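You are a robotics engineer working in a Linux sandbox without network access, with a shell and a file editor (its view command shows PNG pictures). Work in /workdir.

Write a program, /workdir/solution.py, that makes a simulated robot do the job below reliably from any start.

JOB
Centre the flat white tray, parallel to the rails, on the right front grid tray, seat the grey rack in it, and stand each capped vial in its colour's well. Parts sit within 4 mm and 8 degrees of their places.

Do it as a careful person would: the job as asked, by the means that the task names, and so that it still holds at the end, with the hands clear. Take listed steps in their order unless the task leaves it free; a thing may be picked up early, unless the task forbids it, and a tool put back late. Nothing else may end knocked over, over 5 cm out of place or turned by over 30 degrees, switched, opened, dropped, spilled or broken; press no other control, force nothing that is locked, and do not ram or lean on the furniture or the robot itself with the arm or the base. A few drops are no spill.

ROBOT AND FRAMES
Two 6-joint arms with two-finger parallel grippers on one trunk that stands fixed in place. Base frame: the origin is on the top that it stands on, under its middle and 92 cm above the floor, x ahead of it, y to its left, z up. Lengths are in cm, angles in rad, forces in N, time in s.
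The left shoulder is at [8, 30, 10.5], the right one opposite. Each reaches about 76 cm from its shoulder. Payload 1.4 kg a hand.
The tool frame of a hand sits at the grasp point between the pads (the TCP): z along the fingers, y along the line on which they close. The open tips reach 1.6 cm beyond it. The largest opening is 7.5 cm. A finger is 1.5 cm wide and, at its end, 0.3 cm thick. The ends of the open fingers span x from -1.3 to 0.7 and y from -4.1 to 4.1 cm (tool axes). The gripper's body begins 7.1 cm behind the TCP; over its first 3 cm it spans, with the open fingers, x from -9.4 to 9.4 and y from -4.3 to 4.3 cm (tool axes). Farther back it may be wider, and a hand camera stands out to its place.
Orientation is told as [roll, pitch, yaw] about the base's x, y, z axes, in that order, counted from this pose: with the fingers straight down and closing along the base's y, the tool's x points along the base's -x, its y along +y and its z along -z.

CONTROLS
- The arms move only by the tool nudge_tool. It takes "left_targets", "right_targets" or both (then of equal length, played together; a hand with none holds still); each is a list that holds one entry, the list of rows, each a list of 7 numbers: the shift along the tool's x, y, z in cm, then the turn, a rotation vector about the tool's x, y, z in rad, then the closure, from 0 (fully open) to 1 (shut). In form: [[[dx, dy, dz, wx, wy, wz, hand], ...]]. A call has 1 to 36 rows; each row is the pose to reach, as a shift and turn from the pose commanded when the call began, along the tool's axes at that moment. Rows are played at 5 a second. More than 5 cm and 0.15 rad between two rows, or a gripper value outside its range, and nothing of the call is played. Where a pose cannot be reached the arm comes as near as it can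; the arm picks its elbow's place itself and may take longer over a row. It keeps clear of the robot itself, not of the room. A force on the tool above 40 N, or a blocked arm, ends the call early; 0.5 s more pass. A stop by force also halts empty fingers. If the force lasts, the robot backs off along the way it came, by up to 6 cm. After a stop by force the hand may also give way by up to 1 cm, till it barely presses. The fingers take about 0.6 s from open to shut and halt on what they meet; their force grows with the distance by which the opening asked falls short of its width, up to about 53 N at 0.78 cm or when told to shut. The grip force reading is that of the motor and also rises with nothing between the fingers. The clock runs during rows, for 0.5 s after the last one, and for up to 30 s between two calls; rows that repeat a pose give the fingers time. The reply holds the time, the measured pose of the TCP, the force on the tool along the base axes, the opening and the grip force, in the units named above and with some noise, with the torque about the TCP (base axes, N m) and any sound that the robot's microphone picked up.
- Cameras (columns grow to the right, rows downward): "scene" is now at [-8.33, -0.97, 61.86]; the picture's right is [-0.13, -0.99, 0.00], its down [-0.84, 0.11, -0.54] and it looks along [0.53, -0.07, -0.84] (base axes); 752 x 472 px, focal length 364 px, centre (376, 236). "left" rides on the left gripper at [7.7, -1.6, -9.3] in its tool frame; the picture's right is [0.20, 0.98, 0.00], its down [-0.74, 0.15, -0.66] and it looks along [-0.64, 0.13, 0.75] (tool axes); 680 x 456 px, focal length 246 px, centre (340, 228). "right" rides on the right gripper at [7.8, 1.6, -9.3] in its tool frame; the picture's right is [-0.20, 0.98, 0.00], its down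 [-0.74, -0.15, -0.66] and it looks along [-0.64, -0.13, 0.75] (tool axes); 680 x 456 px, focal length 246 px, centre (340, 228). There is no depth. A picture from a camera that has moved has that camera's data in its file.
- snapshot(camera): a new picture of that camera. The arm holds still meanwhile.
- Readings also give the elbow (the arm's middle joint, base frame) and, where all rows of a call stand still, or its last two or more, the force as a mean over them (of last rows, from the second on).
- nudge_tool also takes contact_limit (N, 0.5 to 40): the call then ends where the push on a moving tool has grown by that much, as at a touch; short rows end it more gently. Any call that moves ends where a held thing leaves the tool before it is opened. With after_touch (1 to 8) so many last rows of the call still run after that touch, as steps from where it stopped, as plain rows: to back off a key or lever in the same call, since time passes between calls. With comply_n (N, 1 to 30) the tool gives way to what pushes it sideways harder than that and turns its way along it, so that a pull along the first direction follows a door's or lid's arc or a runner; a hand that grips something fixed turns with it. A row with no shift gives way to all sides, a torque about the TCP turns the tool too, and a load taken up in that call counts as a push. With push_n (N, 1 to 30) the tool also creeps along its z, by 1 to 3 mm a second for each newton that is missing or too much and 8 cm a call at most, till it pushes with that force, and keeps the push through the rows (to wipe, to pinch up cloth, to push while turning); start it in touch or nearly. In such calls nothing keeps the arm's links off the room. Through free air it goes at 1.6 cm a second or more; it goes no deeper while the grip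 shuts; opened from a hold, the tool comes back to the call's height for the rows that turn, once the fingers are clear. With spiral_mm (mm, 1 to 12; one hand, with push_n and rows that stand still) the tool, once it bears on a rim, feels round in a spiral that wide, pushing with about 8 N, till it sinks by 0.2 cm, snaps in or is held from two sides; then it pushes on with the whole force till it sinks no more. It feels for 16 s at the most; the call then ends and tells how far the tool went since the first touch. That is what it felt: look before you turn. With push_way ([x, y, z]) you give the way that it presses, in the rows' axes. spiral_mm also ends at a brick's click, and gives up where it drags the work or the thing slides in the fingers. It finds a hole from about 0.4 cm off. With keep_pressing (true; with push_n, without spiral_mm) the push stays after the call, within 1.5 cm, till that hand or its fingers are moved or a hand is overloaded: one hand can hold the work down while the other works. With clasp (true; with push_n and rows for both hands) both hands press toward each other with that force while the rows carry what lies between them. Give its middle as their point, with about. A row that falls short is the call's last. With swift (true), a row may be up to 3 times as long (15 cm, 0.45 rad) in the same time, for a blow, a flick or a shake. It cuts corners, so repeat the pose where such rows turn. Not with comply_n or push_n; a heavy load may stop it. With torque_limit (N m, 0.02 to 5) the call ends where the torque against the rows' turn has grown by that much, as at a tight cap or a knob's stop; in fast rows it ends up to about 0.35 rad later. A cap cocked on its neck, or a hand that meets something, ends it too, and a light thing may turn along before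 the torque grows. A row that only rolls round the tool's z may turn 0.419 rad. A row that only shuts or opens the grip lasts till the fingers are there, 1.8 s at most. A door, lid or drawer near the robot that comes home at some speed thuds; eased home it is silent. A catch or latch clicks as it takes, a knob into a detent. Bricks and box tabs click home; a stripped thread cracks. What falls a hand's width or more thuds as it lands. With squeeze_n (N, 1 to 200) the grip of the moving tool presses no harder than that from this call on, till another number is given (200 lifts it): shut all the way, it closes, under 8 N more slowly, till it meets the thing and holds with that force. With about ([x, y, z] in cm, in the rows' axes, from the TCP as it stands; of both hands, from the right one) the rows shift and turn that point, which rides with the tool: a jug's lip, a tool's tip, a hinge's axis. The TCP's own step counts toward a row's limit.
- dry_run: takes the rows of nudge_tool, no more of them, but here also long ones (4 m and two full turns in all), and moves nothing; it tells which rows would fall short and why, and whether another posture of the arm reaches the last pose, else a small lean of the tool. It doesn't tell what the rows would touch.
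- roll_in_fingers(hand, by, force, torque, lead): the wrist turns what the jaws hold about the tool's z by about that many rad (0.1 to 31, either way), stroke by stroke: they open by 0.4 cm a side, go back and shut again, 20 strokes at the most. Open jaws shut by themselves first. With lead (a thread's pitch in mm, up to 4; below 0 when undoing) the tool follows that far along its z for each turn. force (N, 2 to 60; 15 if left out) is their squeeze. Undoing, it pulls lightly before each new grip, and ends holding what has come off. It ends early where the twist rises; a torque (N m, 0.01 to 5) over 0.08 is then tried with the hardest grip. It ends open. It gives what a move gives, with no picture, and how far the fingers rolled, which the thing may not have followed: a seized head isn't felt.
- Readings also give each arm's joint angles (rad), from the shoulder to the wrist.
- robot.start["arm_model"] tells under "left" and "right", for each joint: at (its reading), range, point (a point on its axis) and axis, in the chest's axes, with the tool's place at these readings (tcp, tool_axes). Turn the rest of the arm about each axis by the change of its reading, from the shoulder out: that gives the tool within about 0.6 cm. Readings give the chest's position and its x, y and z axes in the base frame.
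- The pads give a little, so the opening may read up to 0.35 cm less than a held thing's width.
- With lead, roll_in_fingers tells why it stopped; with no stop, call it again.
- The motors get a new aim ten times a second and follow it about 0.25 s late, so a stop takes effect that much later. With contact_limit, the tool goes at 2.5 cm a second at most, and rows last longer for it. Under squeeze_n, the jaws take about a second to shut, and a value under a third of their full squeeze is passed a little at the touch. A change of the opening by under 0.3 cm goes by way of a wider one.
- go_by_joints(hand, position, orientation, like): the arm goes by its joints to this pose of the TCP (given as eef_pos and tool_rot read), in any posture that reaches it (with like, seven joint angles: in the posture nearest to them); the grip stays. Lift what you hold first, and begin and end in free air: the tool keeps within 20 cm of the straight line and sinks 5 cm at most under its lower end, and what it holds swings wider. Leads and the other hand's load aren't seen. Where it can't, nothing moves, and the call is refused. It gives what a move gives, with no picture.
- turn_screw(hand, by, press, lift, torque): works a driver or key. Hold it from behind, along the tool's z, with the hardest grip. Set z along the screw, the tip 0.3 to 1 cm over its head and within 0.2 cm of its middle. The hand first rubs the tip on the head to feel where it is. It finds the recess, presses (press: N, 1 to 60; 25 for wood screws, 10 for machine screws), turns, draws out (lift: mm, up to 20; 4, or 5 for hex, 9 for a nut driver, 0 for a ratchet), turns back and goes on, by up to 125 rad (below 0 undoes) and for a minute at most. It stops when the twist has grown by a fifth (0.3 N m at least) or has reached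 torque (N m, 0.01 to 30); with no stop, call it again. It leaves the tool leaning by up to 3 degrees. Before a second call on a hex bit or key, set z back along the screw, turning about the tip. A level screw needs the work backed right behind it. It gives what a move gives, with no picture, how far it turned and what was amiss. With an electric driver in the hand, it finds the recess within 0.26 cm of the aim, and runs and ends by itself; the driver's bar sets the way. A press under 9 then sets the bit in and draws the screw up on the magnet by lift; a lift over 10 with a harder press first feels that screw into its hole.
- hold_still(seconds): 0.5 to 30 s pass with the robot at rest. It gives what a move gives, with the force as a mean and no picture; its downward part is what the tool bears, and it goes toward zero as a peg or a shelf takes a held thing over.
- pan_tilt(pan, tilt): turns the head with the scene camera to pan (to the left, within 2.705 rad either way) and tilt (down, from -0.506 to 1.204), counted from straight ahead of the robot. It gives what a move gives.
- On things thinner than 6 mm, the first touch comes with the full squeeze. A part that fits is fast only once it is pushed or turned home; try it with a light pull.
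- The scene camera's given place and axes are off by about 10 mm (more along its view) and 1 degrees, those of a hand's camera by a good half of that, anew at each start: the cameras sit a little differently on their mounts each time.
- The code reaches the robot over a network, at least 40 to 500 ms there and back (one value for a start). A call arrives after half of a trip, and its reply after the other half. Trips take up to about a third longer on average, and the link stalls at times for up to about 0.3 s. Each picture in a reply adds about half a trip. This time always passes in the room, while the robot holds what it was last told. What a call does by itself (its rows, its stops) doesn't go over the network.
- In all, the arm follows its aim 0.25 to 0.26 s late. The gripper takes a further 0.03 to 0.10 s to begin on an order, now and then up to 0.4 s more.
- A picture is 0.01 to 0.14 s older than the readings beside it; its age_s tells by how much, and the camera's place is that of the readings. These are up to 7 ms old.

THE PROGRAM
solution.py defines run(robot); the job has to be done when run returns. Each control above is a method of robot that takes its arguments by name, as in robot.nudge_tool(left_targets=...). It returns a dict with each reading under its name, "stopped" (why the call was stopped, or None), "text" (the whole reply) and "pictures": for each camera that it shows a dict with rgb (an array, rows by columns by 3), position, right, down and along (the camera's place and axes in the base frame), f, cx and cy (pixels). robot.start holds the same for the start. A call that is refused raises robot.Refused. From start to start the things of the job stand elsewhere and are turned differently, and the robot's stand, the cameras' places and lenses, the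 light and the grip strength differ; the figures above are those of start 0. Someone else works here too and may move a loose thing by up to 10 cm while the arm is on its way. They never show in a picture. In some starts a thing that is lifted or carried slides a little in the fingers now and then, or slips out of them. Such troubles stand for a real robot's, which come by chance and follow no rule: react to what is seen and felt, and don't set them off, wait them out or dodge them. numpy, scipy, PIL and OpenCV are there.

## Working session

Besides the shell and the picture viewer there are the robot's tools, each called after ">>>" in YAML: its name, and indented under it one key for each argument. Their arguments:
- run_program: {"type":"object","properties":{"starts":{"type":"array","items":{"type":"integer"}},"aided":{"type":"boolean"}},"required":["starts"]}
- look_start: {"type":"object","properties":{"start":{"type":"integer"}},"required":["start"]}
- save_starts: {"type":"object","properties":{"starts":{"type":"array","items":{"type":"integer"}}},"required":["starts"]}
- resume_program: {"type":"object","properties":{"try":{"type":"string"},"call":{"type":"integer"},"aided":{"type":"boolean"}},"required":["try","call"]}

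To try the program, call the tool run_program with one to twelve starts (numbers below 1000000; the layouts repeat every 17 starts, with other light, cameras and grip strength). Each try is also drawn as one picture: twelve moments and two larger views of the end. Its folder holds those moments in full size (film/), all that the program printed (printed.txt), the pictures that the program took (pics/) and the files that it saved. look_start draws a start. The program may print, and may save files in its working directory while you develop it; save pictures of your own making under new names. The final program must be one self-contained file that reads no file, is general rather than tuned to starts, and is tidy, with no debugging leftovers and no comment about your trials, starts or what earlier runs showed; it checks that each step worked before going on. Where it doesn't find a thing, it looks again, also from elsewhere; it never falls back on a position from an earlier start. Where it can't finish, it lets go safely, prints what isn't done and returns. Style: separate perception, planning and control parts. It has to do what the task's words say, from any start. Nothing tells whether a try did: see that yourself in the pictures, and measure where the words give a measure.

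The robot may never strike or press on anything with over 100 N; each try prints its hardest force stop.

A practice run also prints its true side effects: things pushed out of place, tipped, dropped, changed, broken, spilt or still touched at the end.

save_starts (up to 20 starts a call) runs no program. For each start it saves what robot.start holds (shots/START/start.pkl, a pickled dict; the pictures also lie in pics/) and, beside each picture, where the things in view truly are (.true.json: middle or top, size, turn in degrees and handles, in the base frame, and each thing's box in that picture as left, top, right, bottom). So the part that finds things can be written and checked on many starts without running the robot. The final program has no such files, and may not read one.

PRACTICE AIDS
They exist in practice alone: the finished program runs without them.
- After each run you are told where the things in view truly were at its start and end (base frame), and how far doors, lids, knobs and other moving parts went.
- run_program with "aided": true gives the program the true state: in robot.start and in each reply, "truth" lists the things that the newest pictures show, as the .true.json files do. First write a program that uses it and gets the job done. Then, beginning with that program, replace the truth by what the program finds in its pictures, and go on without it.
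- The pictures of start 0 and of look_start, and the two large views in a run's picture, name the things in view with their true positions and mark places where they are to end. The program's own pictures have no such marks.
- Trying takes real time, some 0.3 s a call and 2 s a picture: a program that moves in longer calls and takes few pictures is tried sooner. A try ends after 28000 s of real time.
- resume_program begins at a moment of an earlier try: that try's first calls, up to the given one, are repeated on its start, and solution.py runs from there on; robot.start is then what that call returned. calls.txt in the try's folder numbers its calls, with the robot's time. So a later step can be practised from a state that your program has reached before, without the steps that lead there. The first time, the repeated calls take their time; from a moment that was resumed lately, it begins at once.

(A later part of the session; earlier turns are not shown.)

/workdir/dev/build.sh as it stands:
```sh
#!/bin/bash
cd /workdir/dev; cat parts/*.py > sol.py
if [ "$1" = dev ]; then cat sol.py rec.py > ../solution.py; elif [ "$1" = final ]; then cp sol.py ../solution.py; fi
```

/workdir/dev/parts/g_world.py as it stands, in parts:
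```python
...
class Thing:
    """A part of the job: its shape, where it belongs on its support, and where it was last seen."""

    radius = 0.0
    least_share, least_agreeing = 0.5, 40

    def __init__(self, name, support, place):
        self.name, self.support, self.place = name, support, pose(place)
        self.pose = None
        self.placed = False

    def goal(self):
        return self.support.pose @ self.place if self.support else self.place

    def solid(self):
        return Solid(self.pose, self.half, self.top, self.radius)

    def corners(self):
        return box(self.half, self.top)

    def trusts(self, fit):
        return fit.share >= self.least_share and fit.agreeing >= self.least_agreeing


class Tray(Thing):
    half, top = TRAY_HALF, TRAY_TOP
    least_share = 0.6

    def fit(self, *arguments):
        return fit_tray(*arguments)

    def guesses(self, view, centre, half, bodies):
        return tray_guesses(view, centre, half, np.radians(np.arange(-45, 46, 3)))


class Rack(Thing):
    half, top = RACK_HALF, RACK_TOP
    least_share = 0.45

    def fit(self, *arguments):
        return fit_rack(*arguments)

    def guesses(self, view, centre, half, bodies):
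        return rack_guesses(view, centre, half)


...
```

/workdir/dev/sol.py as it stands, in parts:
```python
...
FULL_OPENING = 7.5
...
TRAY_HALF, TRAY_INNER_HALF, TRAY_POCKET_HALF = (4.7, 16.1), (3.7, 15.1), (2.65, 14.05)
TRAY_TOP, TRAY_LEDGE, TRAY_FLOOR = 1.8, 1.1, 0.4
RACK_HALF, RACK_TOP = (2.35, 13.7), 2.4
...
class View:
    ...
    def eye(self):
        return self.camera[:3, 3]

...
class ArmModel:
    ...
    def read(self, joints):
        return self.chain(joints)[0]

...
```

```bash
cd /workdir/dev; cat parts/i_plan.py parts/k_arm.py
```

```text
# --- Clearance and paths ------------------------------------------------------------------------------

def cloud(hulls, count=6):
    """Points along the lines between the corners of convex bodies."""
    return np.concatenate([np.linspace(a, b, count) for hull in hulls for a, b in itertools.combinations(hull, 2)])


@functools.lru_cache(maxsize=None)
def hand_cloud(opening):
    camera = list(itertools.product((5.0, 10.8), (-3.8, 3.8), (-7.4, -13)))
    wrist = list(itertools.product((-8.4, -0.4), (-4, 4), (-11, -22)))
    return cloud(gripper_hulls(opening) + [camera, wrist])


def clearance(points, solids):
    """The least distance of the points from the solids."""
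    least = np.inf
    for solid in solids:
        local = apply(inverse(solid.pose), points)
        beside = length(np.maximum(abs(local[:, :2]) - solid.half, 0)) - solid.radius
        above = np.maximum(local[:, 2] - solid.top, -local[:, 2])
        least = min(least, np.hypot(np.maximum(beside, 0), np.maximum(above, 0)).min())
    return least


def bench_up_to(height):
    return Solid(pose(-10 * UP), (200, 200), 10 + height, 0)


def eased(count):
    """Shares of a way, from its start to its end, that begin and end gently."""
    shares = np.linspace(0, 1, int(count) + 3)
    return shares ** 2 * (3 - 2 * shares)


def line(model, joints, end, step=2.0):
    """Joint angles that lead the tool straight to a pose."""
    start, path = model.tool(joints), [joints]
    for share in eased(gap(start, end, 25) / step)[1:]:
        path.append(model.nearest_joints(moved(start, share * change_between(start, end)), path[-1]))
    return path


def sweep(model, start, end):
    """Joint angles that swing the arm to another posture while the tool's height and lean change evenly."""
    first, last, path = model.tool(start), model.tool(end), []
    for share in eased(max(gap(first, last, 30) / 2.4, abs(end - start).max() / 0.08)):
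        joints, level = start + share * (end - start), first[2] + share * (last[2] - first[2])
        tool = model.tool(joints)
        tool = moved(tool, np.r_[0, 0, 0, np.cross(tool[:3, :3] @ unit(level[:3]), UP)])
        path.append(model.nearest_joints(at_height(tool, level[3]), joints))
    return path


def route(model, start, end, points, solids):
    """A path up, across and down to another posture, just high enough for these points of the tool to pass."""
    options = []
    for height in np.arange(8, 22, 1.5):
        up, down = (line(model, joints, raised(model.tool(joints), max(0, height - model.tool(joints)[2, 3])))
                    for joints in (start, end))
        across = sweep(model, up[-1], down[-1])
        room = min(clearance(apply(model.tool(joints), points), solids + [bench_up_to(VIAL_TOP)]) for joints in across)
        options.append((room - 0.01 * height, up + across + down[::-1]))
        if room > 1.8:
            break
    return max(options, key=lambda option: option[0])[1]


# --- Postures for looking -----------------------------------------------------------------------------

def tool_axes(yaw, tilt):
    """Fingers down, turned by yaw, and leaning toward the camera's side by tilt."""
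    return turn(np.radians(yaw) * UP) @ FINGERS_DOWN @ turn((0, np.radians(tilt), 0))


def overview_posture(model, point, yaw, solids):
    """Joint angles at which the hand camera looks down on a point, about square to the given yaw; or None."""
    for aside, tilt in sorted(itertools.product((0, -20, 20, -45, 45, -80, 80), (-10, -25, -40)),
                              key=lambda option: abs(option[0]) - 0.5 * option[1]):
        tool = pose(point, tool_axes(np.degrees(yaw) + aside, tilt)) @ pose((-2.5, 0, -12))
        joints = model.joints_for(tool)
        if joints is not None and clearance(apply(tool, hand_cloud(FULL_OPENING)), solids) > 1.5:
            return joints
    return None


def calibration_postures(model, grids, solids, count):
    """Joint angles, as unlike each other as may be, at which the hand camera sees a front grid tray."""
    options = []
    for grid, yaw, tilt, distance in itertools.product(grids[:2], range(-100, 101, 20), (5, -25), (-2, 8, 16, 24)):
        tool = grid @ flat_pose(0, 0, 13, np.radians(yaw)) @ pose((-distance, 0, 0), tool_axes(0, tilt))
        if tool[0, 3] < 2 and clearance(apply(tool, hand_cloud(FULL_OPENING)), solids) > 3:
            options.append(model.joints_for(tool))
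    options = np.reshape([joints for joints in options if joints is not None], (-1, 6))
    if len(options) < count:
        return []
    chosen = [options[length(options - options.mean(0)).argmin()]]
    while len(chosen) < count:
        chosen.append(options[length((options[:, None] - chosen) * (2, 1, 1, 1, 1, 0.7)).min(1).argmax()])
    return sorted(chosen, key=lambda joints: yaw_of(model.tool(joints)))


# --- Grips --------------------------------------------------------------------------------------------

def grip_at(x, y, tips, yaw, tilt):
    """The tool's pose in a thing's frame, with the pads over (x, y) and the fingertips' lowest corner at tips."""
    height = tips + 0.8 * np.cos(np.radians(tilt)) + 0.72 * abs(np.sin(np.radians(tilt)))
    return pose((x, y, height), tool_axes(yaw, tilt)) @ pose(-0.8 * UP)


def grips_across(tips):
    """Grips across a long thing, with their costs."""
    return [(0.03 * abs(tilt) + 0.4 * abs(y), grip_at(0, y, tips, yaw, tilt))
            for y in (0, -2.5, 2.5, -5, 5, -8, 8, -11, 11) for yaw in (90, -90) for tilt in range(-40, 21, 10)]


def grips_around(tips):
    """Grips on a vial, with their costs."""
    return [(0.0006 * (tilt + 5) ** 2, grip_at(0, 0, tips, 0, tilt)) for tilt in (0, -10, -20, -30)]


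# How a kind of thing is handled: its grips, the turns that leave it unchanged, the opening at which the fingers meet
# it, the openings for taking, holding and leaving it, the squeeze, how far the hand must rise to be clear of it, and
# how deep it sinks into its place. The tray is too wide to be pinched, so the fingers spread inside its rim.
Handling = namedtuple("Handling", "grips spins width taking holding leaving squeeze rise depth")
HANDLING = {
    Tray: Handling(grips_across(TRAY_LEDGE), [np.eye(4)], 6.85, 5.8, FULL_OPENING, 5.8, 200, 1.6, 0.0),
    Rack: Handling(grips_across(1.0), [np.eye(4)], 2 * RACK_HALF[0], 6.6, 0, 5.8, 200, 2.3, TRAY_LEDGE - TRAY_FLOOR),
    Vial: Handling(grips_around(WELL_DEPTH + 0.3), [flat_pose(0, 0, 0, yaw) for yaw in np.radians(range(0, 360, 15))],
                   2 * VIAL_RADIUS, 4.4, 0, 3.4, 30, 3.8, WELL_DEPTH)}

Plan = namedtuple("Plan", "cost hand grip spin")


def stance_cost(model, tool, opening, rise, solids):
    """How awkward it is to work with the tool at this pose; infinite where it cannot be done."""
    room = clearance(apply(tool, hand_cloud(opening)), solids)
    low = model.joints_for(tool) if room > 0.3 else None
    high = model.joints_for(raised(tool, rise), low) if low is not None else None
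    if high is None:
        return np.inf
    margins = np.minimum(high - model.lowest, model.highest - high)
    return 3 * max(0, 1.5 - room) ** 2 + 10 * np.square(np.maximum(0, (0.2, 0.2, 0.45, 0.2, 0.2, 0.2) - margins)).sum()


def plan_transfers(models, handling, start, start_solids, goal, goal_solids):
    """The hands, grips and spins by which a thing can be taken from one pose to another, best first."""
    plans = []
    for (hand, model), (grip_cost, grip) in itertools.product(models.items(), handling.grips):
        taking = [stance_cost(model, start @ spin @ grip, handling.taking, handling.rise, start_solids)
                  for spin in handling.spins]
        if min(taking) < np.inf:
            leaving = [stance_cost(model, goal @ spin @ grip, handling.leaving, handling.rise, goal_solids)
                       for spin in handling.spins]
            last = handling.spins[np.argmin(leaving)]
            plans += [Plan(grip_cost + cost + min(leaving), hand, first @ grip, last @ inverse(first))
                      for first, cost in zip(handling.spins, taking)]
    return sorted((plan for plan in plans if plan.cost < np.inf), key=lambda plan: plan.cost)


# ======================================================================================================
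# Control
# ======================================================================================================

class Arm:
    """Moves one arm truly to where it is wanted, though its joints are soft and have friction."""

    FRICTION = np.array([0.006, 0.019, 0.013, 0.015, 0.011, 0.013])
    SETTLING_WAYS = np.array([1, 1, 1, -1, 1, 1])
    ROWS_A_CALL = 36

    def __init__(self, robot, hand):
        self.robot, self.hand = robot, hand
        self.model = ArmModel(robot.start["arm_model"][hand], robot.start["chest position"])
        self.note(robot.start)
        self.aim, self.aim_is_known = self.joints, False
        self.bias = np.zeros(6)
        self.opening = FULL_OPENING
        self.given_mount = inverse(self.model.read(self.joints)) @ View(robot.start["pictures"][hand]).camera
        self.mount = self.given_mount
        self.load, self.grip = None, None

    @property
    def tool(self):
        return self.model.tool(self.joints)

    def note(self, reply):
        """Take in a reply's readings. The tool's pose is read more finely than the joints are."""
        axes = Rotation.from_euler("xyz", reply[f"{self.hand}_tool_rot"]).as_matrix() @ FINGERS_DOWN
        rough = np.array(reply[f"{self.hand}_joint angles"])[self.model.used]
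        self.joints = self.model.joints_reading(pose(reply[f"{self.hand}_eef_pos"], axes), rough)
        self.width = reply[f"{self.hand}_width"]

    def look(self):
        return self.set_in_station(View(self.robot.snapshot(camera=self.hand)["pictures"][self.hand]), self.joints)

    def set_in_station(self, view, joints):
        """Give a view of this hand its true camera pose, and mark what the gripper covers."""
        tool = self.model.tool(joints)
        view.camera = tool @ self.mount
        view.covered[:] = 0
        for hull in gripper_hulls(self.width):
            view.paint(view.covered, apply(tool, hull))
        return view

    def rows(self, aims):
        """The rows that lead from the present aim through these joint angles; their turn may pass half a circle."""
        start, rows, before = inverse(self.model.read(self.aim)), [], np.zeros(3)
        for aim in aims:
            change = change_between(np.eye(4), start @ self.model.read(aim))
            before = min(change[3:], change[3:] - 2 * np.pi * unit(change[3:]), key=lambda way: length(way - before))
            rows.append(np.r_[change[:3], before, 1 - self.opening / FULL_OPENING].tolist())
        return rows

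    def play(self, aims, **options):
        """Aim the motors at these joint angles, one after the other."""
        aims, steps = list(np.clip(aims, *self.model.stops)), []
        for before, after in zip([self.aim] + aims, aims):
            steps += list(np.linspace(before, after, 2 + int(gap(*map(self.model.read, (before, after)), 33) / 4.6))[1:])
        while steps:
            rows = list(itertools.takewhile(lambda row: length(row[3:6]) < 2.9, self.rows(steps[:self.ROWS_A_CALL])))
            self.aim, steps = steps[len(rows) - 1], steps[len(rows):]
            reply = self.robot.nudge_tool(**{f"{self.hand}_targets": [rows]}, **options)
            self.note(reply)
            if reply["stopped"]:
                self.aim, self.aim_is_known = self.joints, False
                raise Trouble(f"the {self.hand} arm was stopped: {reply['stopped']}")

    def follow(self, path, settling=False):
        """Lead the joints along a path, aiming beyond it by what friction holds each of them back; then aim at
        the middle of that play, so that the arm stands still. Settling, they back off at the end and all come in
        from the same sides, which repeats well, and what they miss by is allowed for from then on."""
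        at, ways, aims, end = self.joints, np.zeros(6), [], path[-1] + self.bias
        for joints in path:
            turning = abs(joints - at) > 0.002
            ways, at = np.where(turning, np.sign(joints - at), ways), np.where(turning, joints, at)
            aims.append(joints + self.bias + ways * self.FRICTION)
        if settling:
            aims[-1:] = [end - self.SETTLING_WAYS * (1.4 * self.FRICTION + 0.006)] * 2
            aims += [end + self.SETTLING_WAYS * (self.FRICTION - left) for left in (0.0056, 0.0028, 0.0008, 0)]
        self.play(aims + [aims[-1], end])
        if settling:
            self.bias = np.clip(self.bias + 0.85 * (path[-1] - self.joints), -0.05, 0.05)

    def reach(self, tool, tolerance):
        """Go straight to a pose in free air, and settle there until within tolerance sideways."""
        path = line(self.model, self.joints, tool)
        for _ in range(6):
            self.follow(path, settling=True)
            path = path[-1:]
            if length(change_between(self.tool, tool) * (1, 1, 0.4, 4, 4, 4)) < tolerance:
                return
        if gap(self.tool, tool) > 0.4:
            raise Trouble(f"the {self.hand} hand fell short of its aim")

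    def lower(self, tool, step=0.4):
        """Go gently toward a pose where something may be met. Returns how far above it the tool stays."""
        self.follow(line(self.model, self.joints, tool, step))
        return self.tool[2, 3] - tool[2, 3]

    def lift(self, height, step=0.8):
        self.follow(line(self.model, self.joints, raised(self.tool, height), step))

    def may_take(self, joints):
        """Whether the robot, which keeps clear of itself, would let the arm into this posture."""
        above = self.model.nearest_joints(raised(self.model.tool(joints), 8), joints)
        rows = self.rows([*np.linspace(self.aim, above, 9)[1:], (above + joints) / 2, joints])
        return not any("fall short" in key for key in self.robot.dry_run(**{f"{self.hand}_targets": [rows]}))

    def set_opening(self, opening, **options):
        self.opening = opening
        self.play([self.aim] * 3, **options)

    def renew_aim(self):
        """After a stop the motors' aim is not known; in free air it can be set anew."""
        if not self.aim_is_known:
            self.aim, read = self.joints, self.model.read(self.joints)
            self.note(self.robot.go_by_joints(
                hand=self.hand, position=read[:3, 3].tolist(),
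                orientation=Rotation.from_matrix(read[:3, :3] @ FINGERS_DOWN).as_euler("xyz").tolist(),
                like=np.insert(self.aim, np.flatnonzero(~self.model.used), 0).tolist()))
            self.aim_is_known = True
```

```bash
cd /workdir/dev; cat parts/m_job.py rec.py; cat util.py replay.py
```

```text
# ======================================================================================================
# The job's steps
# ======================================================================================================

class Job:
    PARKED = np.array([-1.3, 0.2, 1.35, 1.45, np.pi / 2, 0])
    HEAD_TILT = 0.98

    def __init__(self, robot):
        self.robot, self.station = robot, Station()
        self.arms = {hand: Arm(robot, hand) for hand in ("left", "right")}
        self.scene_frame = np.eye(4)
        self.body = []

    def solids(self, *left_out):
        return self.body + [bench_up_to(0)] + [thing.solid() for thing in self.station.known(*left_out)]

    def travel(self, arm, joints, settling=False):
        points = hand_cloud(arm.opening)
        if arm.load:
            points = np.r_[points, apply(inverse(arm.grip), cloud([arm.load.corners()], 12))]
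        arm.renew_aim()
        arm.follow(route(arm.model, arm.joints, joints, points, self.solids(arm.load)), settling)

    def park(self, *left_out):
        for arm in self.arms.values():
            if arm not in left_out and abs(arm.joints - self.PARKED).max() > 0.1:
                self.travel(arm, self.PARKED)

    def hover(self, arm, tool):
        self.park(arm)
        self.travel(arm, arm.model.nearest_joints(tool), settling=True)

    def scene(self):
        view = View(self.robot.snapshot(camera="scene")["pictures"]["scene"])
        view.camera = self.scene_frame @ view.camera
        return view

    def find_station(self):
        self.park()
        self.robot.pan_tilt(pan=self.robot.start["head pan, tilt"][0], tilt=self.HEAD_TILT)
        self.scene_frame = self.station.found_in(self.scene())
        robot = flat_pose(*self.scene_frame[:2, 3], 0, yaw_of(self.scene_frame))
        self.body = [Solid(robot, (0, 0), 60, 3.5), Solid(robot, (0, 0), 5, 5.5)]
        for arm in self.arms.values():
            arm.model.robot = robot
            self.body.append(Solid(robot @ pose((*arm.model.points[0, :2], 0)), (0, 0), 14, 4.8))

    def calibrate(self, arm):
        looks = []
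        self.park(arm)
        for joints in calibration_postures(arm.model, self.station.grids, self.solids(), 9):
            self.travel(arm, joints, settling=True)
            looks.append((arm.look(), arm.joints))
        arm.mount = find_mount([view for view, _ in looks], arm.given_mount)
        for spread in (loose(3, 0.08), loose(0.4, 0.015)):
            seen = [(joints, self.station.sighting(arm.set_in_station(view, joints), arm.mount, spread))
                    for view, joints in looks]
            misses = arm.model.learn([(joints, *sighting) for joints, sighting in seen if sighting])
        print(misses)

    def overview(self, arm, thing):
        self.park(arm)
        arm.set_opening(FULL_OPENING)
        self.travel(arm, overview_posture(arm.model, apply(thing.pose, thing.top * UP), yaw_of(thing.pose), self.solids()), True)
        return arm.look()

    def plan(self, thing, goal, supports):
        models = {hand: arm.model for hand, arm in self.arms.items()}
        plans = plan_transfers(models, HANDLING[type(thing)], thing.pose, self.solids(thing), goal, self.solids(thing, *supports))
        return next((plan for plan in plans[:25] if self.arms[plan.hand].may_take(models[plan.hand].nearest_joints(thing.pose @ plan.grip))), None)

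    def pick(self, arm, thing, grip):
        handling = HANDLING[type(thing)]
        if thing is self.station.tray:
            if not self.station.locate(self.overview(arm, thing), thing, thing.pose[:3, 3] * (1, 1, 0), 12):
                raise Trouble("not seen")
        arm.opening = handling.taking
        clear = handling.rise
        self.hover(arm, raised(thing.pose @ grip, clear + 4))
        view = arm.look()
        if not (self.station.track(view, thing, resting(0.3, 0.02)) if thing is self.station.tray else self.station.locate(view, thing, thing.pose[:3, 3] * (1, 1, 0), 12)):
            raise Trouble("not seen")
        arm.reach(raised(thing.pose @ grip, clear), 0.12)
        if not self.station.track(arm.look(), thing, resting(0.2, 0.02)):
            raise Trouble("not seen")
        if arm.lower(thing.pose @ grip, 0.6) > 0.4:
            raise Trouble("blocked")
        self.station.track(arm.look(), thing, resting(0.1, 0.02))
        arm.set_opening(handling.holding, squeeze_n=handling.squeeze)
        if abs(arm.width - handling.width + 0.15) > 0.4:
            raise Trouble("missed")
        arm.load, arm.grip = thing, inverse(thing.pose) @ arm.tool
        self.check_grip(arm)
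        arm.lift(3)
        self.check_grip(arm)

    def check_grip(self, arm):
        view, thing = arm.look(), arm.load
        thing.pose = arm.tool @ inverse(arm.grip)
        if not self.station.track(view, thing, (0.2, 0.2, 0.1, 0.003, 0.003, 0.003) if isinstance(thing, Vial) else loose(0.2, 0.04)):
            raise Trouble("not seen in hand")
        arm.grip = inverse(thing.pose) @ arm.tool
        return view

    def goal_in(self, view, thing):
        if thing.support is self.station.rack:
            if not self.station.track(view, thing.support, loose(0.3, 0.01)):
                raise Trouble("rack not seen")
            return thing.goal()
        seen = self.station.seen_pose(view)
        if seen is None:
            raise Trouble("grid not seen")
        return seen @ thing.goal()

    def put(self, arm, spin, spot=None):
        thing = arm.load
        handling = HANDLING[type(thing)]
        goal, depth = (thing.goal(), handling.depth) if spot is None else (spot, 0)

        def tool_at(height):
            return raised(goal @ spin @ arm.grip, height)

        self.hover(arm, tool_at(depth + 2.5))
        for tolerance in (0.1, 0.05):
            view = self.check_grip(arm)
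            goal = self.goal_in(view, thing) if spot is None else spot
            arm.reach(tool_at(depth + 0.6), tolerance)
        if depth > 1 and arm.lower(tool_at(depth - 0.8)) > 0.45:
            raise Trouble("blocked")
        arm.lower(tool_at(-0.2))
        self.check_grip(arm)
        arm.set_opening(handling.leaving)
        arm.load = None
        arm.lift(handling.rise + 0.5)
        if not isinstance(thing, Vial):
            view = self.overview(arm, thing)
            view.camera = inverse(self.station.seen_pose(view)) @ view.camera
            self.station.track(view, thing, resting(0.5, 0.02))

    def do(self):
        self.find_station()
        self.station.survey(self.scene())
        for arm in self.arms.values():
            self.calibrate(arm)
        for thing in self.station.things:
            plan = self.plan(thing, thing.goal(), (self.station.tray, self.station.rack))
            if plan:
                arm = self.arms[plan.hand]
                self.pick(arm, thing, plan.grip)
                self.put(arm, plan.spin)
        self.park()
        self.scene()


def run(robot):
    Job(robot).do()


# ---- development only ----
import pickle, time, traceback
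np.set_printoptions(precision=2, suppress=True, linewidth=200)
class Recorder:
    def __init__(self, robot):
        self._robot, self.start, self.Refused, self.calls, self.truth = robot, robot.start, robot.Refused, [], {}
        self._keep(robot.start); self.pics = 0
    def _keep(self, reply):
        for t in reply.get("truth") or []:
            self.truth[t["name"].split()[0].split("-")[0]] = dict(t, call=len(self.calls))
    def __getattr__(self, name):
        def call(**kw):
            try:
                reply = getattr(self._robot, name)(**kw)
            except self.Refused as e:
                self.calls.append((name, kw, str(e))); raise
            slim = dict(reply); slim["pictures"] = {k: {a: b for a, b in v.items() if a != "rgb"} for k, v in (reply.get("pictures") or {}).items()}
            self.calls.append((name, kw, slim)); self._keep(reply)
            return reply
        return call
    def save(self):
        pickle.dump((self.start, self.calls), open("log.pkl", "wb"))
_run = run
def run(robot):
    robot = Recorder(robot); out = open("trace.txt", "w")
    def say(*a): print(len(robot.calls), *a, file=out, flush=True)
    def key(t): return {"white": "flat"}.get(t.name.split()[0], t.name.split()[0])
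    def true(t):
        e, g = robot.truth.get(key(t)), robot.truth.get("central")
        return e and g and "true %s foot %s yaw %s tilt %s" % (np.array(e["centre"][:2]) - g["centre"][:2], e["foot_top_z"][0], e["yaw"] + 90, e["tilt"])
    def d(T): c = change_between(np.eye(4), T); return np.r_[c[:3], np.degrees(c[3:])]
    def wrap(cls, name, after=None, before=None):
        f = getattr(cls, name, None)
        if f is None: return
        def g(self, *a, **k):
            if before: say(name, *before(self, *a, **k))
            r = f(self, *a, **k)
            if after: say("  " + name, *after(r, self, *a, **k))
            return r
        setattr(cls, name, g)
    for c in (Tray, Rack, Vial):
        wrap(c, "fit", lambda r, s, *a, **k: (s.name, d(r.pose), r.agreeing, round(r.share, 2), true(s)))
    wrap(Station, "seen_pose", lambda r, s, *a, **k: (r is not None and d(r),))
    wrap(Arm, "reach", lambda r, s, T, tol: (tol, change_between(T, s.tool)[:3], "bias", (s.bias * 1e3).round()))
    wrap(Arm, "lower", lambda r, s, T, *a: (change_between(T, s.tool)[:3], "z", T[2, 3].round(2), robot.calls[-1][2][s.hand + "_wrist_force"]))
    wrap(Arm, "set_opening", lambda r, s, o, **k: (o, s.width, robot.calls[-1][2].get(s.hand + "_grip_force")))
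    wrap(Arm, "may_take", lambda r, s, q: (r, q))
    wrap(ArmModel, "learn", lambda r, s, *a: (r.round(1), s.errors[:3], np.degrees(s.errors[3:12]).round(1)))
    wrap(Job, "pick", before=lambda s, arm, t, *a: (arm.hand, t.name, "=========="))
    wrap(Job, "put", before=lambda s, arm, *a, **k: (arm.hand, "----"))
    wrap(Job, "recover", before=lambda s, *a, **k: ("!!!!!!!!", a))
    try: _run(robot)
    except Exception: traceback.print_exc()
    robot.save()
import pickle,json,glob,time,sys
from sol import *
np.set_printoptions(precision=2,suppress=True,linewidth=200)
def start(i): return pickle.load(open(f'/workdir/shots/{i}/start.pkl','rb'))
def truth(i):
    T={}
    for c in('left','right','scene'):
        for t in json.load(open(f'/workdir/shots/{i}/pics/000_{c}.true.json'))['things']: T[t['name'].split()[0].split('-')[0]]=t
    return T
def tpose(t): return flat_pose(t['centre'][0],t['centre'][1],t['foot_top_z'][0],np.radians(t['yaw']+90))
def log(name): return pickle.load(open(f'/workdir/runs/{name}/log.pkl','rb'))
def read_pose(r,h): return pose(r[h+'_eef_pos'],Rotation.from_euler('xyz',r[h+'_tool_rot']).as_matrix()@FINGERS_DOWN)
def deg(c): return np.r_[c[:3],np.degrees(c[3:])]
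def save(ims,cols=2,out='/workdir/pics/a.png'):
    h=max(i.shape[0] for i in ims);w=max(i.shape[1] for i in ims)
    M=np.zeros((h*((len(ims)+cols-1)//cols),w*cols,3),np.uint8)
    for j,i in enumerate(ims):
        if i.ndim==2:i=np.dstack([i]*3)
        M[j//cols*h:j//cols*h+i.shape[0],j%cols*w:j%cols*w+i.shape[1]]=np.clip(i,0,255)
    cv2.imwrite(out,M[...,::-1])
def dots(im,px,col,s=1):
    for u,v in np.reshape(px,(-1,2)):
        u,v=int((u+.5)*s),int((v+.5)*s)
        if 0<=u<im.shape[1]-1 and 0<=v<im.shape[0]-1: im[v:v+2,u:u+2]=col
def top(v,frame,half,cell):
    _,_,P=v.from_above(v.grey,frame,half,cell); px=v.project(P); return (sample(v.rgb,px)*(v.shows(px,0)*.5+.5)[...,None])[::-1,::-1].copy()
from PIL import Image
def full_log(name):
    run=glob.glob(f'/workdir/runs/{name}*')[0]
    st,calls=pickle.load(open(run+'/log.pkl','rb')); fs=[f for f in sorted(glob.glob(run+'/pics/*.png')) if not f.split('/')[-1].startswith('000')]; k=0
    for n,kw,r in calls:
        if not isinstance(r,str):
            for c,p in r['pictures'].items():
                if k<len(fs): assert fs[k].endswith(c+'.png'); p['rgb']=np.array(Image.open(fs[k]).convert('RGB')); p['file']=fs[k]
                k+=1
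    return st,calls
"""replay.py RUN [call numbers to draw]: re-run the job's code on recorded replies; keeps every fit in fits.pkl"""
from util import *
import sol,traceback
class Done(BaseException): pass
class Replay:
    class Refused(Exception): pass
    def __init__(s,name): s.start,s.log=full_log(name); s.n=0; s.truth={}
    def __getattr__(s,name):
        def call(**kw):
            if s.n>=len(s.log): raise Done('end')
            n,k,r=s.log[s.n]
            if n!=name: raise Done(f'diverged at {s.n}: {name} for {n}')
            s.n+=1
            if isinstance(r,str): raise s.Refused(r)
            for t in r.get('truth') or []: s.truth[t['name'].split()[0].split('-')[0]]=t
            return r
        return call
def replay(name):
    import importlib.util
    src=open(glob.glob(f'/workdir/runs/{name}*')[0]+'/solution.py').read().split('# ---- development only')[0]
    ns={'__name__':'old'}; exec(src,ns); R=Replay(name); fits=[]
    for c in('Tray','Rack','Vial'):
        def w(c=c,f=ns[c].fit):
            def g(s,view,believed,spread,bodies=(),*a,**k):
                r=f(s,view,believed,spread,bodies,*a,**k); i=max(j for j in range(R.n) if R.log[j][0]=='snapshot'); cam=R.log[i][1]['camera']; arm=job.arms.get(cam)
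                fits.append(dict(call=R.n,name=s.name,file=R.log[i][2]['pictures'][cam]['file'],pic={k:v for k,v in R.log[i][2]['pictures'][cam].items() if k!='rgb'},camera=view.camera.copy(),believed=believed,spread=spread,bodies=bodies,pose=r.pose,share=r.share,
                  tool=arm and arm.tool,width=arm and arm.width,held=bool(arm and arm.load is s),truth=dict(R.truth),hand=cam)); return r
            return g
        ns[c].fit=w()
    try: job=ns['Job'](R); job.do()
    except Done as e: print(e)
    except Exception as e: print('ended',repr(e))
    pickle.dump(fits,open(f'/workdir/dev/fits_{name}.pkl','wb')); return fits
def fits_of(name):
    try: return pickle.load(open(f'/workdir/dev/fits_{name}.pkl','rb'))
    except FileNotFoundError: return replay(name)
def view_of(f):
    v=View(dict(f['pic'],rgb=np.array(Image.open(f['file']).convert('RGB')))); v.camera=f['camera']
    if f['tool'] is not None:
        for hull in gripper_hulls(f['width']): v.paint(v.covered,apply(f['tool'],hull))
    return v
def overlay(f,P=None,v=None):
    v=v or view_of(f); P=f['pose'] if P is None else P; im=v.rgb.copy(); im[cv2.Canny(v.covered*255,50,50)>0]=(0,200,255); eye=apply(inverse(P),v.eye)
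    m=tray_outline(eye) if 'tray' in f['name'] else np.concatenate([circles(list(WELLS.values()),r,24) for r in RING_RADII]) if 'rack' in f['name'] else np.r_[cap_outline(eye),circles([0,0,0],1.25,24)]
    dots(im,v.project(apply(P,m[:,0])),(255,0,255)); im=np.ascontiguousarray(np.clip(im[::-1,::-1] if f['hand']!='scene' else im,0,255)); cv2.putText(im,str(f['call']),(5,20),0,0.7,(0,255,0),2); return im
if __name__=='__main__':
    F=fits_of(sys.argv[1]); save([overlay([f for f in F if f['call']==int(c)][-1]) for c in sys.argv[2:]])
```

```bash
cd /workdir/dev; cat ../runs/010*/trace.txt; python replay.py 010 52 54 56 58
```

```text
7   fit white tray [ -0.37 -29.41   0.01  -0.     0.01   0.02] 297 0.99 true [ -0.3 -29.4] foot 0.0 yaw 0.0 tilt 0
7   fit white tray [ -0.38 -29.41   0.02   0.01   0.01   0.05] 297 0.99 true [ -0.3 -29.4] foot 0.0 yaw 0.0 tilt 0
7   fit white tray [ -0.37 -29.41   0.01  -0.02   0.01  -0.  ] 297 0.99 true [ -0.3 -29.4] foot 0.0 yaw 0.0 tilt 0
7   fit white tray [ -0.39 -29.4    0.03   0.01   0.01   0.04] 297 0.99 true [ -0.3 -29.4] foot 0.0 yaw 0.0 tilt 0
7   fit grey rack [-25.63 -13.64   0.02  -0.08  -0.05  16.78] 336 1.0 true [-25.6 -13.6] foot 0.0 yaw 17.0 tilt 0
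26   learn [0.9 1.4 2.8 1.3 1.5 1.3 0.8 1.1 0.7] [-1.31  0.53 -0.08] [ 0.1 -0.6  0.8  0.2  0.6 -0.2 -0.1  1.3 -1.9]
26   learn [0.8 1.3 2.8 1.3 1.6 1.4 0.8 1.1 0.6] [-1.31  0.53 -0.07] [ 0.1 -0.6  0.8  0.2  0.6 -0.2 -0.1  1.3 -1.9]
46   learn [0.7 1.7 1.6 1.5 2.6 0.8 1.9] [-3.24  0.51 -1.36] [-0.5 -1.  -1.3  0.9  0.5 -2.6 -4.3 -2.   4.2]
46   learn [0.6 2.  1.9 0.7 1.8 1.6 2.7 1.1 2.3] [-3.16  0.57 -1.45] [-0.5 -1.  -1.3  0.9  0.3 -2.5 -4.3 -2.   4.2]
47   may_take True [-0.3   0.78  1.18  1.35  1.43  1.18]
47 pick right white tray ==========
48   set_opening 7.5 7.52 0.1
50   fit white tray [ -0.44 -29.62  -0.04   0.16  -0.42  -0.  ] 348 0.99 true [ -0.3 -29.4] foot 0.0 yaw 0.0 tilt 0
50   fit white tray [ -0.44 -29.62  -0.04   0.15  -0.42  -0.01] 348 0.99 true [ -0.3 -29.4] foot 0.0 yaw 0.0 tilt 0
50   fit white tray [ -0.55 -31.16   0.09   0.    -0.    -0.11] 284 0.8 true [ -0.3 -29.4] foot 0.0 yaw 0.0 tilt 0
50   fit white tray [ -0.44 -29.62  -0.04   0.17  -0.42   0.01] 348 0.99 true [ -0.3 -29.4] foot 0.0 yaw 0.0 tilt 0
52   fit white tray [ -0.29 -29.54   0.02   0.    -0.4   -0.14] 143 0.72 true [ -0.3 -29.4] foot 0.0 yaw 0.0 tilt 0
53   reach 0.12 [ 0.07 -0.07 -0.03] bias [ 2. -0. -2.  4.  1. -3.]
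54   fit white tray [ -0.22 -29.58   0.01  -0.02  -0.42  -0.34] 131 0.65 true [ -0.3 -29.4] foot 0.0 yaw 0.0 tilt 0
55   lower [ 0.01 -0.06  0.01] z 2.81 [0.2, 0.0, -0.6]
56   fit white tray [ -0.18 -29.57  -0.02  -0.18  -0.48  -0.35] 98 0.59 true [ -0.3 -29.4] foot 0.0 yaw 0.0 tilt 0
57   set_opening 7.5 6.48 0.0
58   fit white tray [ -0.2  -29.47   0.03  -0.32  -1.39  -0.25] 101 0.59 true [ -0.3 -29.4] foot 0.0 yaw 0.0 tilt 0
[0.84 1.28 2.78 1.33 1.57 1.36 0.76 1.08 0.64]
[0.6  2.04 1.93 0.74 1.75 1.59 2.72 1.13 2.3 ]
ended Trouble('not seen in hand')
```

View /workdir/start0/pics/000_scene.png

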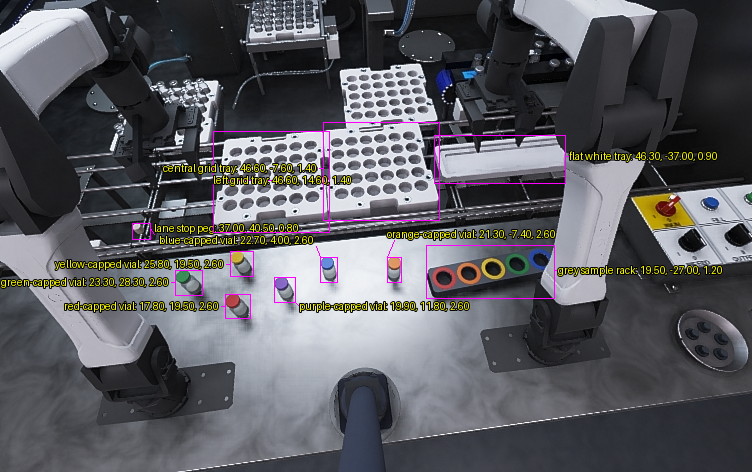

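View /workdir/pics/a.png

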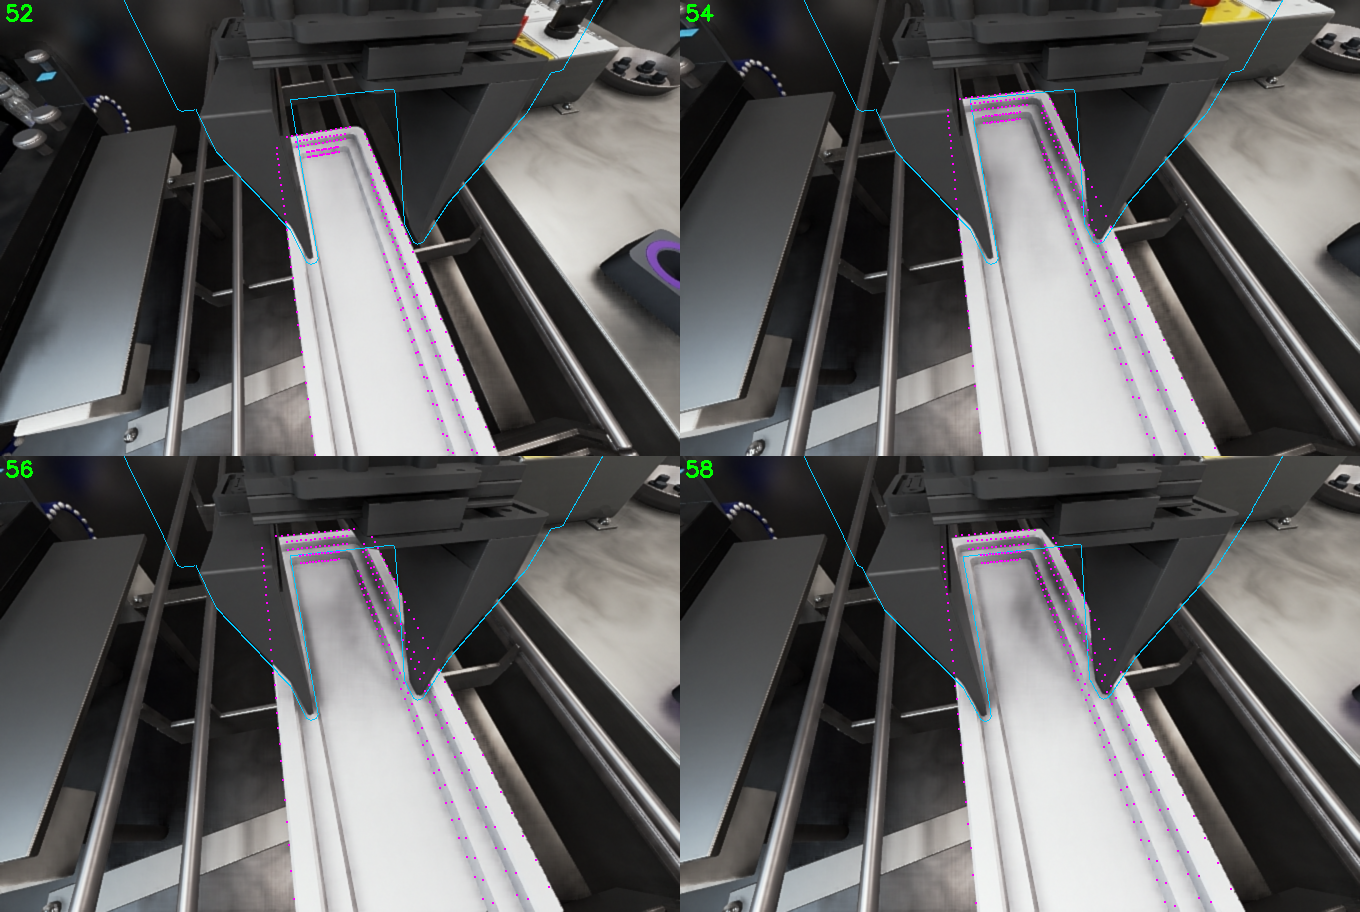

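```bash
cd /workdir/dev; python - <<'E'
import re
p='parts/g_world.py'; s=open(p).read()
s=s.replace("""    half, top = TRAY_HALF, TRAY_TOP
    least_share = 0.6
""","""    half, top = TRAY_HALF, TRAY_TOP
""").replace("""    half, top = RACK_HALF, RACK_TOP
    least_share = 0.45
""","""    half, top = RACK_HALF, RACK_TOP
""").replace("least_share, least_agreeing = 0.5, 40","least_share, least_agreeing = 0.4, 40")
open(p,'w').write(s)
p='parts/i_plan.py'; s=open(p).read()
s=s.replace("[np.eye(4)], 6.85, 5.8, FULL_OPENING, 5.8","[np.eye(4)], 6.6, 5.4, FULL_OPENING, 5.4")
open(p,'w').write(s)
E
bash build.sh dev
```

```text
(no output)
```

>>> run_program:
  starts: [2]
  aided: true

```text
start 2: the program ran to its end; ended at 346 s after 123 calls; force stops 0; side effects: sample red is still touched; picture: runs/011_start2/film.png
truly, at the start (base frame, cm): flat white tray middle [46.3, -37.0, 0.9], turned -90.0 degrees; grey sample rack middle [21.0, -21.2, 1.2], turned -73.0 degrees; green-capped vial middle [9.7, 9.7, 2.6], turned -121.0 degrees; red-capped vial middle [25.6, 6.6, 2.6], turned 57.0 degrees; purple-capped vial middle [19.0, 12.8, 2.6], turned -117.0 degrees; yellow-capped vial middle [13.7, 0.9, 2.6], turned -125.0 degrees; blue-capped vial middle [26.1, -2.0, 2.6], turned -105.0 degrees; orange-capped vial middle [19.7, -0.6, 2.6], turned -61.0 degrees; lane stop peg middle [37.0, 40.5, 0.8], slid to 0.0 (shut 0.0, open 2.5); left grid tray middle [46.6, 14.6, 1.4], turned -90.0 degrees; central grid tray middle [46.6, -7.6, 1.4], turned -90.0 degrees; glass vial middle [64.3, 33.1, 1.9], turned -151.0 degrees; glass vial middle [64.3, 36.3, 1.9], turned 172.0 degrees; glass vial middle [64.3, 39.6, 1.9], turned 135.0 degrees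; glass vial middle [67.9, 33.1, 1.9], turned 71.0 degrees; glass vial middle [67.9, 36.3, 1.9], turned 34.0 degrees
truly, at the end (base frame, cm): flat white tray middle [46.7, -7.7, 3.7], turned -91.0 degrees; grey sample rack middle [46.8, -7.7, 4.5], turned -90.0 degrees; green-capped vial middle [9.7, 9.7, 2.6], turned -121.0 degrees; red-capped vial middle [25.6, 6.6, 2.6], turned 57.0 degrees; purple-capped vial middle [19.0, 12.8, 2.6], turned -117.0 degrees; yellow-capped vial middle [13.7, 0.9, 2.6], turned -125.0 degrees; blue-capped vial middle [26.1, -2.0, 2.6], turned -105.0 degrees; orange-capped vial middle [19.7, -0.6, 2.6], turned -61.0 degrees; outfeed switch middle [17.8, -66.0, 7.1], turned to 0.0 degrees (shut 0.0, open 60.0); infeed switch middle [17.8, -57.5, 7.1], turned to 0.0 degrees (shut 0.0, open 60.0); turntable switch middle [17.8, -74.4, 7.1], turned to 0.0 degrees (shut 0.0, open 60.0); fill button middle [25.2, -66.0, 6.8], slid to -0.0 (shut 0.0, open 0.4); main switch middle [25.2, -57.5, 7.1], turned to 60.0 degrees (shut 0.0, open 60.0); glass vial middle [6.0, -67.0, 2.4], turned -102.0 degrees; rubber stopper middle [5.2, -56.7, 0.9], turned -90.0 degrees; rubber stopper middle [3.0, -58.3, 0.9], turned -90.0 degrees
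truly, parts that move: lane stop peg slides from 0 (shut) to 25 (open) mm: 0 at the start, 0 to 0 on the way, 0 at the end; main switch turns from 0 (shut) to 60 (open) degrees: 60 at the start, 60 to 60 on the way, 60 at the end; infeed switch turns from 0 (shut) to 60 (open) degrees: 0 at the start, 0 to 0 on the way, 0 at the end; fill button slides from 0 (shut) to 4 (open) mm: -0 at the start, -0 to -0 on the way, -0 at the end; outfeed switch turns from 0 (shut) to 60 (open) degrees: 0 at the start, 0 to 0 on the way, 0 at the end; turntable switch turns from 0 (shut) to 60 (open) degrees: 0 at the start, 0 to 0 on the way, 0 at the end
[0.57 1.56 2.21 1.83 1.38 1.32 0.65 0.76 0.77]
[0.54 1.69 2.22 1.2  1.78 1.59 1.95 1.21 2.52]
Traceback (most recent call last):
  File "solution.py", line 1329, in run
    try: _run(robot)
         ~~~~^^^^^^^
  File "solution.py", line 1275, in run
    Job(robot).do()
    ~~~~~~~~~~~~~^^
  File "solution.py", line 1268, in do
    self.pick(arm, thing, plan.grip)
    ~~~~~~~~~^^^^^^^^^^^^^^^^^^^^^^^
  File "solution.py", line 1314, in g
    r = f(self, *a, **k)
  File "solution.py", line 1212, in pick
    self.check_grip(arm)
    ~~~~~~~~~~~~~~~^^^^^
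  File "solution.py", line 1220, in check_grip
    raise Trouble("not seen in hand")
<run_path>.Trouble: not seen in hand
```

```bash
cd /workdir/dev; tail -n +12 $(ls -d ../runs/*|tail -1)/trace.txt | cut -c1-170
```

```text
48   set_opening 7.5 7.52 0.0
50   fit white tray [ -0.44 -29.57  -0.07   0.17  -0.34   0.06] 353 1.0 true [ -0.3 -29.4] foot 0.0 yaw 0.0 tilt 0
50   fit white tray [ -0.44 -29.57  -0.07   0.17  -0.34   0.05] 353 1.0 true [ -0.3 -29.4] foot 0.0 yaw 0.0 tilt 0
50   fit white tray [ -0.54 -31.13   0.06   0.05   0.09  -0.02] 285 0.8 true [ -0.3 -29.4] foot 0.0 yaw 0.0 tilt 0
50   fit white tray [ -0.44 -29.57  -0.07   0.19  -0.33   0.07] 352 1.0 true [ -0.3 -29.4] foot 0.0 yaw 0.0 tilt 0
52   fit white tray [ -0.31 -29.48  -0.01   0.04  -0.33  -0.04] 143 0.73 true [ -0.3 -29.4] foot 0.0 yaw 0.0 tilt 0
53   reach 0.12 [ 0.02 -0.03  0.  ] bias [ 2.  2. -4.  6.  3. -2.]
54   fit white tray [ -0.22 -29.49   0.01   0.03  -0.42  -0.35] 126 0.64 true [ -0.3 -29.4] foot 0.0 yaw 0.0 tilt 0
55   lower [ 0.04 -0.07 -0.01] z 2.81 [0.0, 0.6, 0.0]
56   fit white tray [ -0.12 -29.49  -0.03  -0.25  -0.45  -0.24] 91 0.55 true [ -0.3 -29.4] foot 0.0 yaw 0.0 tilt 0
57   set_opening 7.5 6.5 0.0
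58   fit white tray [ -0.16 -29.38  -0.01  -0.34  -1.1   -0.24] 98 0.57 true [ -0.4 -29.4] foot 0.0 yaw 0.0 tilt 0
60   fit white tray [ -0.61 -29.35   1.82  -0.56   0.14  -0.17] 99 0.57 true [ -0.7 -29.5] foot 1.5 yaw 0.0 tilt 2
60 put right ----
62   fit white tray [-0.31 -0.45  4.28 -1.37  1.2   0.09] 103 0.59 true [-0.5 -0.8] foot 3.7 yaw 0.0 tilt 3
62   seen_pose [ 0.22  0.17  0.06  0.15  0.26 -0.05]
68   reach 0.1 [0.06 0.07 0.09] bias [  1. -18.   3. -10. -20.  -3.]
69   fit white tray [ 0.25  0.24  3.44 -0.22 -0.11  0.19] 94 0.54 true [ 0.2 -0.2] foot 3.3 yaw 0.0 tilt 2
69   seen_pose [0.17 0.24 0.02 0.18 0.18 0.  ]
75   reach 0.05 [-0.06  0.03 -0.18] bias [  2. -19. -15.   1. -18.   2.]
76   lower [0.03 0.04 0.43] z 5.54 [2.4, 0.5, -1.2]
77   fit white tray [ 0.21  0.31  3.05  0.18  0.1  -0.38] 100 0.57 true [ 0.  -0.1] foot 2.7 yaw -1.0 tilt 2
78   set_opening 5.4 5.37 0.0
80   set_opening 7.5 7.49 0.1
83   seen_pose [-0.16 -0.1  -0.02 -0.03  0.06 -0.02]
83   fit white tray [ 0.07 -0.17  2.74  0.2  -0.33 -0.48] 337 0.96 true [ 0.1 -0.1] foot 2.8 yaw -1.0 tilt 0
84   may_take True [ 0.11 -0.19  2.44  1.04  1.42  1.3 ]
84 pick right grey rack ==========
86   fit grey rack [-25.66 -13.55   0.18   0.01   0.05  16.82] 300 1.0 true [-25.6 -13.6] foot 0.0 yaw 17.0 tilt 0
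87   reach 0.12 [ 0.08 -0.05  0.03] bias [ 2. -7. -5.  6.  1. -4.]
88   fit grey rack [-25.45 -13.54   0.21   0.02   0.12  16.81] 286 1.0 true [-25.6 -13.6] foot 0.0 yaw 17.0 tilt 0
89   lower [-0.05 -0.05  0.  ] z 2.91 [0.0, -0.7, -1.4]
90   fit grey rack [-25.34 -13.53   0.15   0.11   0.21  16.79] 260 1.0 true [-25.6 -13.6] foot 0.0 yaw 17.0 tilt 0
91   set_opening 0 4.69 53.1
92   fit grey rack [-25.48 -13.57   0.15   0.05   0.33  16.66] 240 1.0 true [-25.7 -13.6] foot 0.0 yaw 17.0 tilt 0
94   fit grey rack [-25.7  -13.68   3.06  -0.3    0.49  16.71] 240 1.0 true [-25.8 -13.7] foot 2.8 yaw 17.0 tilt 0
94 put right ----
96   fit grey rack [-0.19 -0.57  4.74 -1.17 -0.44 -0.3 ] 216 0.84 true [-0.2 -0.7] foot 4.4 yaw 0.0 tilt 1
96   seen_pose [0.09 0.2  0.04 0.19 0.09 0.06]
99   reach 0.1 [-0.01  0.03 -0.09] bias [  2. -14.  -7.  -4. -12.  -1.]
100   fit grey rack [ 0.14  0.06  4.38  0.56 -0.07 -0.64] 259 1.0 true [ 0.  -0.1] foot 4.3 yaw -1.0 tilt 0
100   seen_pose [0.2  0.22 0.03 0.23 0.12 0.03]
103   reach 0.05 [-0.01 -0.03  0.  ] bias [  2. -13.  -6.  -6. -13.   1.]
104   lower [0.01 0.02 0.36] z 6.86 [2.2, 0.5, 0.4]
105   fit grey rack [ 0.3   0.05  3.33  0.11 -0.32 -0.42] 259 1.0 true [ 0.2 -0.1] foot 3.3 yaw 0.0 tilt 1
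106   set_opening 5.8 5.8 0.1
108   set_opening 7.5 7.48 0.1
111   seen_pose [-0.09 -0.14  0.04 -0.05 -0.01 -0.02]
111   fit grey rack [ 0.2  -0.12  3.34  0.04 -0.25 -0.37] 336 1.0 true [ 0.2 -0.1] foot 3.3 yaw 0.0 tilt 0
112   may_take True [0.91 0.06 2.09 0.77 1.81 0.92]
112 pick left red vial ==========
117   fit red vial [-21.05  14.24  -0.02   0.01  -0.01   0.  ] 40 1.0 true [-21.   14.2] foot 0.0 yaw 147.0 tilt 0
118   reach 0.12 [ 0.02 -0.   -0.01] bias [ 4. -1. -0.  2.  3.  5.]
119   fit red vial [-21.13  14.2   -0.07   0.02  -0.07  -0.  ] 40 1.0 true [-21.   14.2] foot 0.0 yaw 147.0 tilt 0
120   lower [-0.11 -0.02  0.01] z 3.98 [0.7, -0.2, 0.5]
121   fit red vial [-21.11  14.23  -0.08   0.08  -0.2   -0.  ] 34 0.85 true [-21.   14.2] foot 0.0 yaw 147.0 tilt 0
122   set_opening 0 2.35 26.3
123   fit red vial [-21.13  14.36  -0.06   0.07  -0.22  -0.  ] 13 0.54 true [-21.   14.2] foot 0.0 yaw 147.0 tilt 0
```

```bash
cd /workdir/dev; python replay.py 011 69 100 119 121 123 | tail -1
```

```text
ended Trouble('not seen in hand')
```

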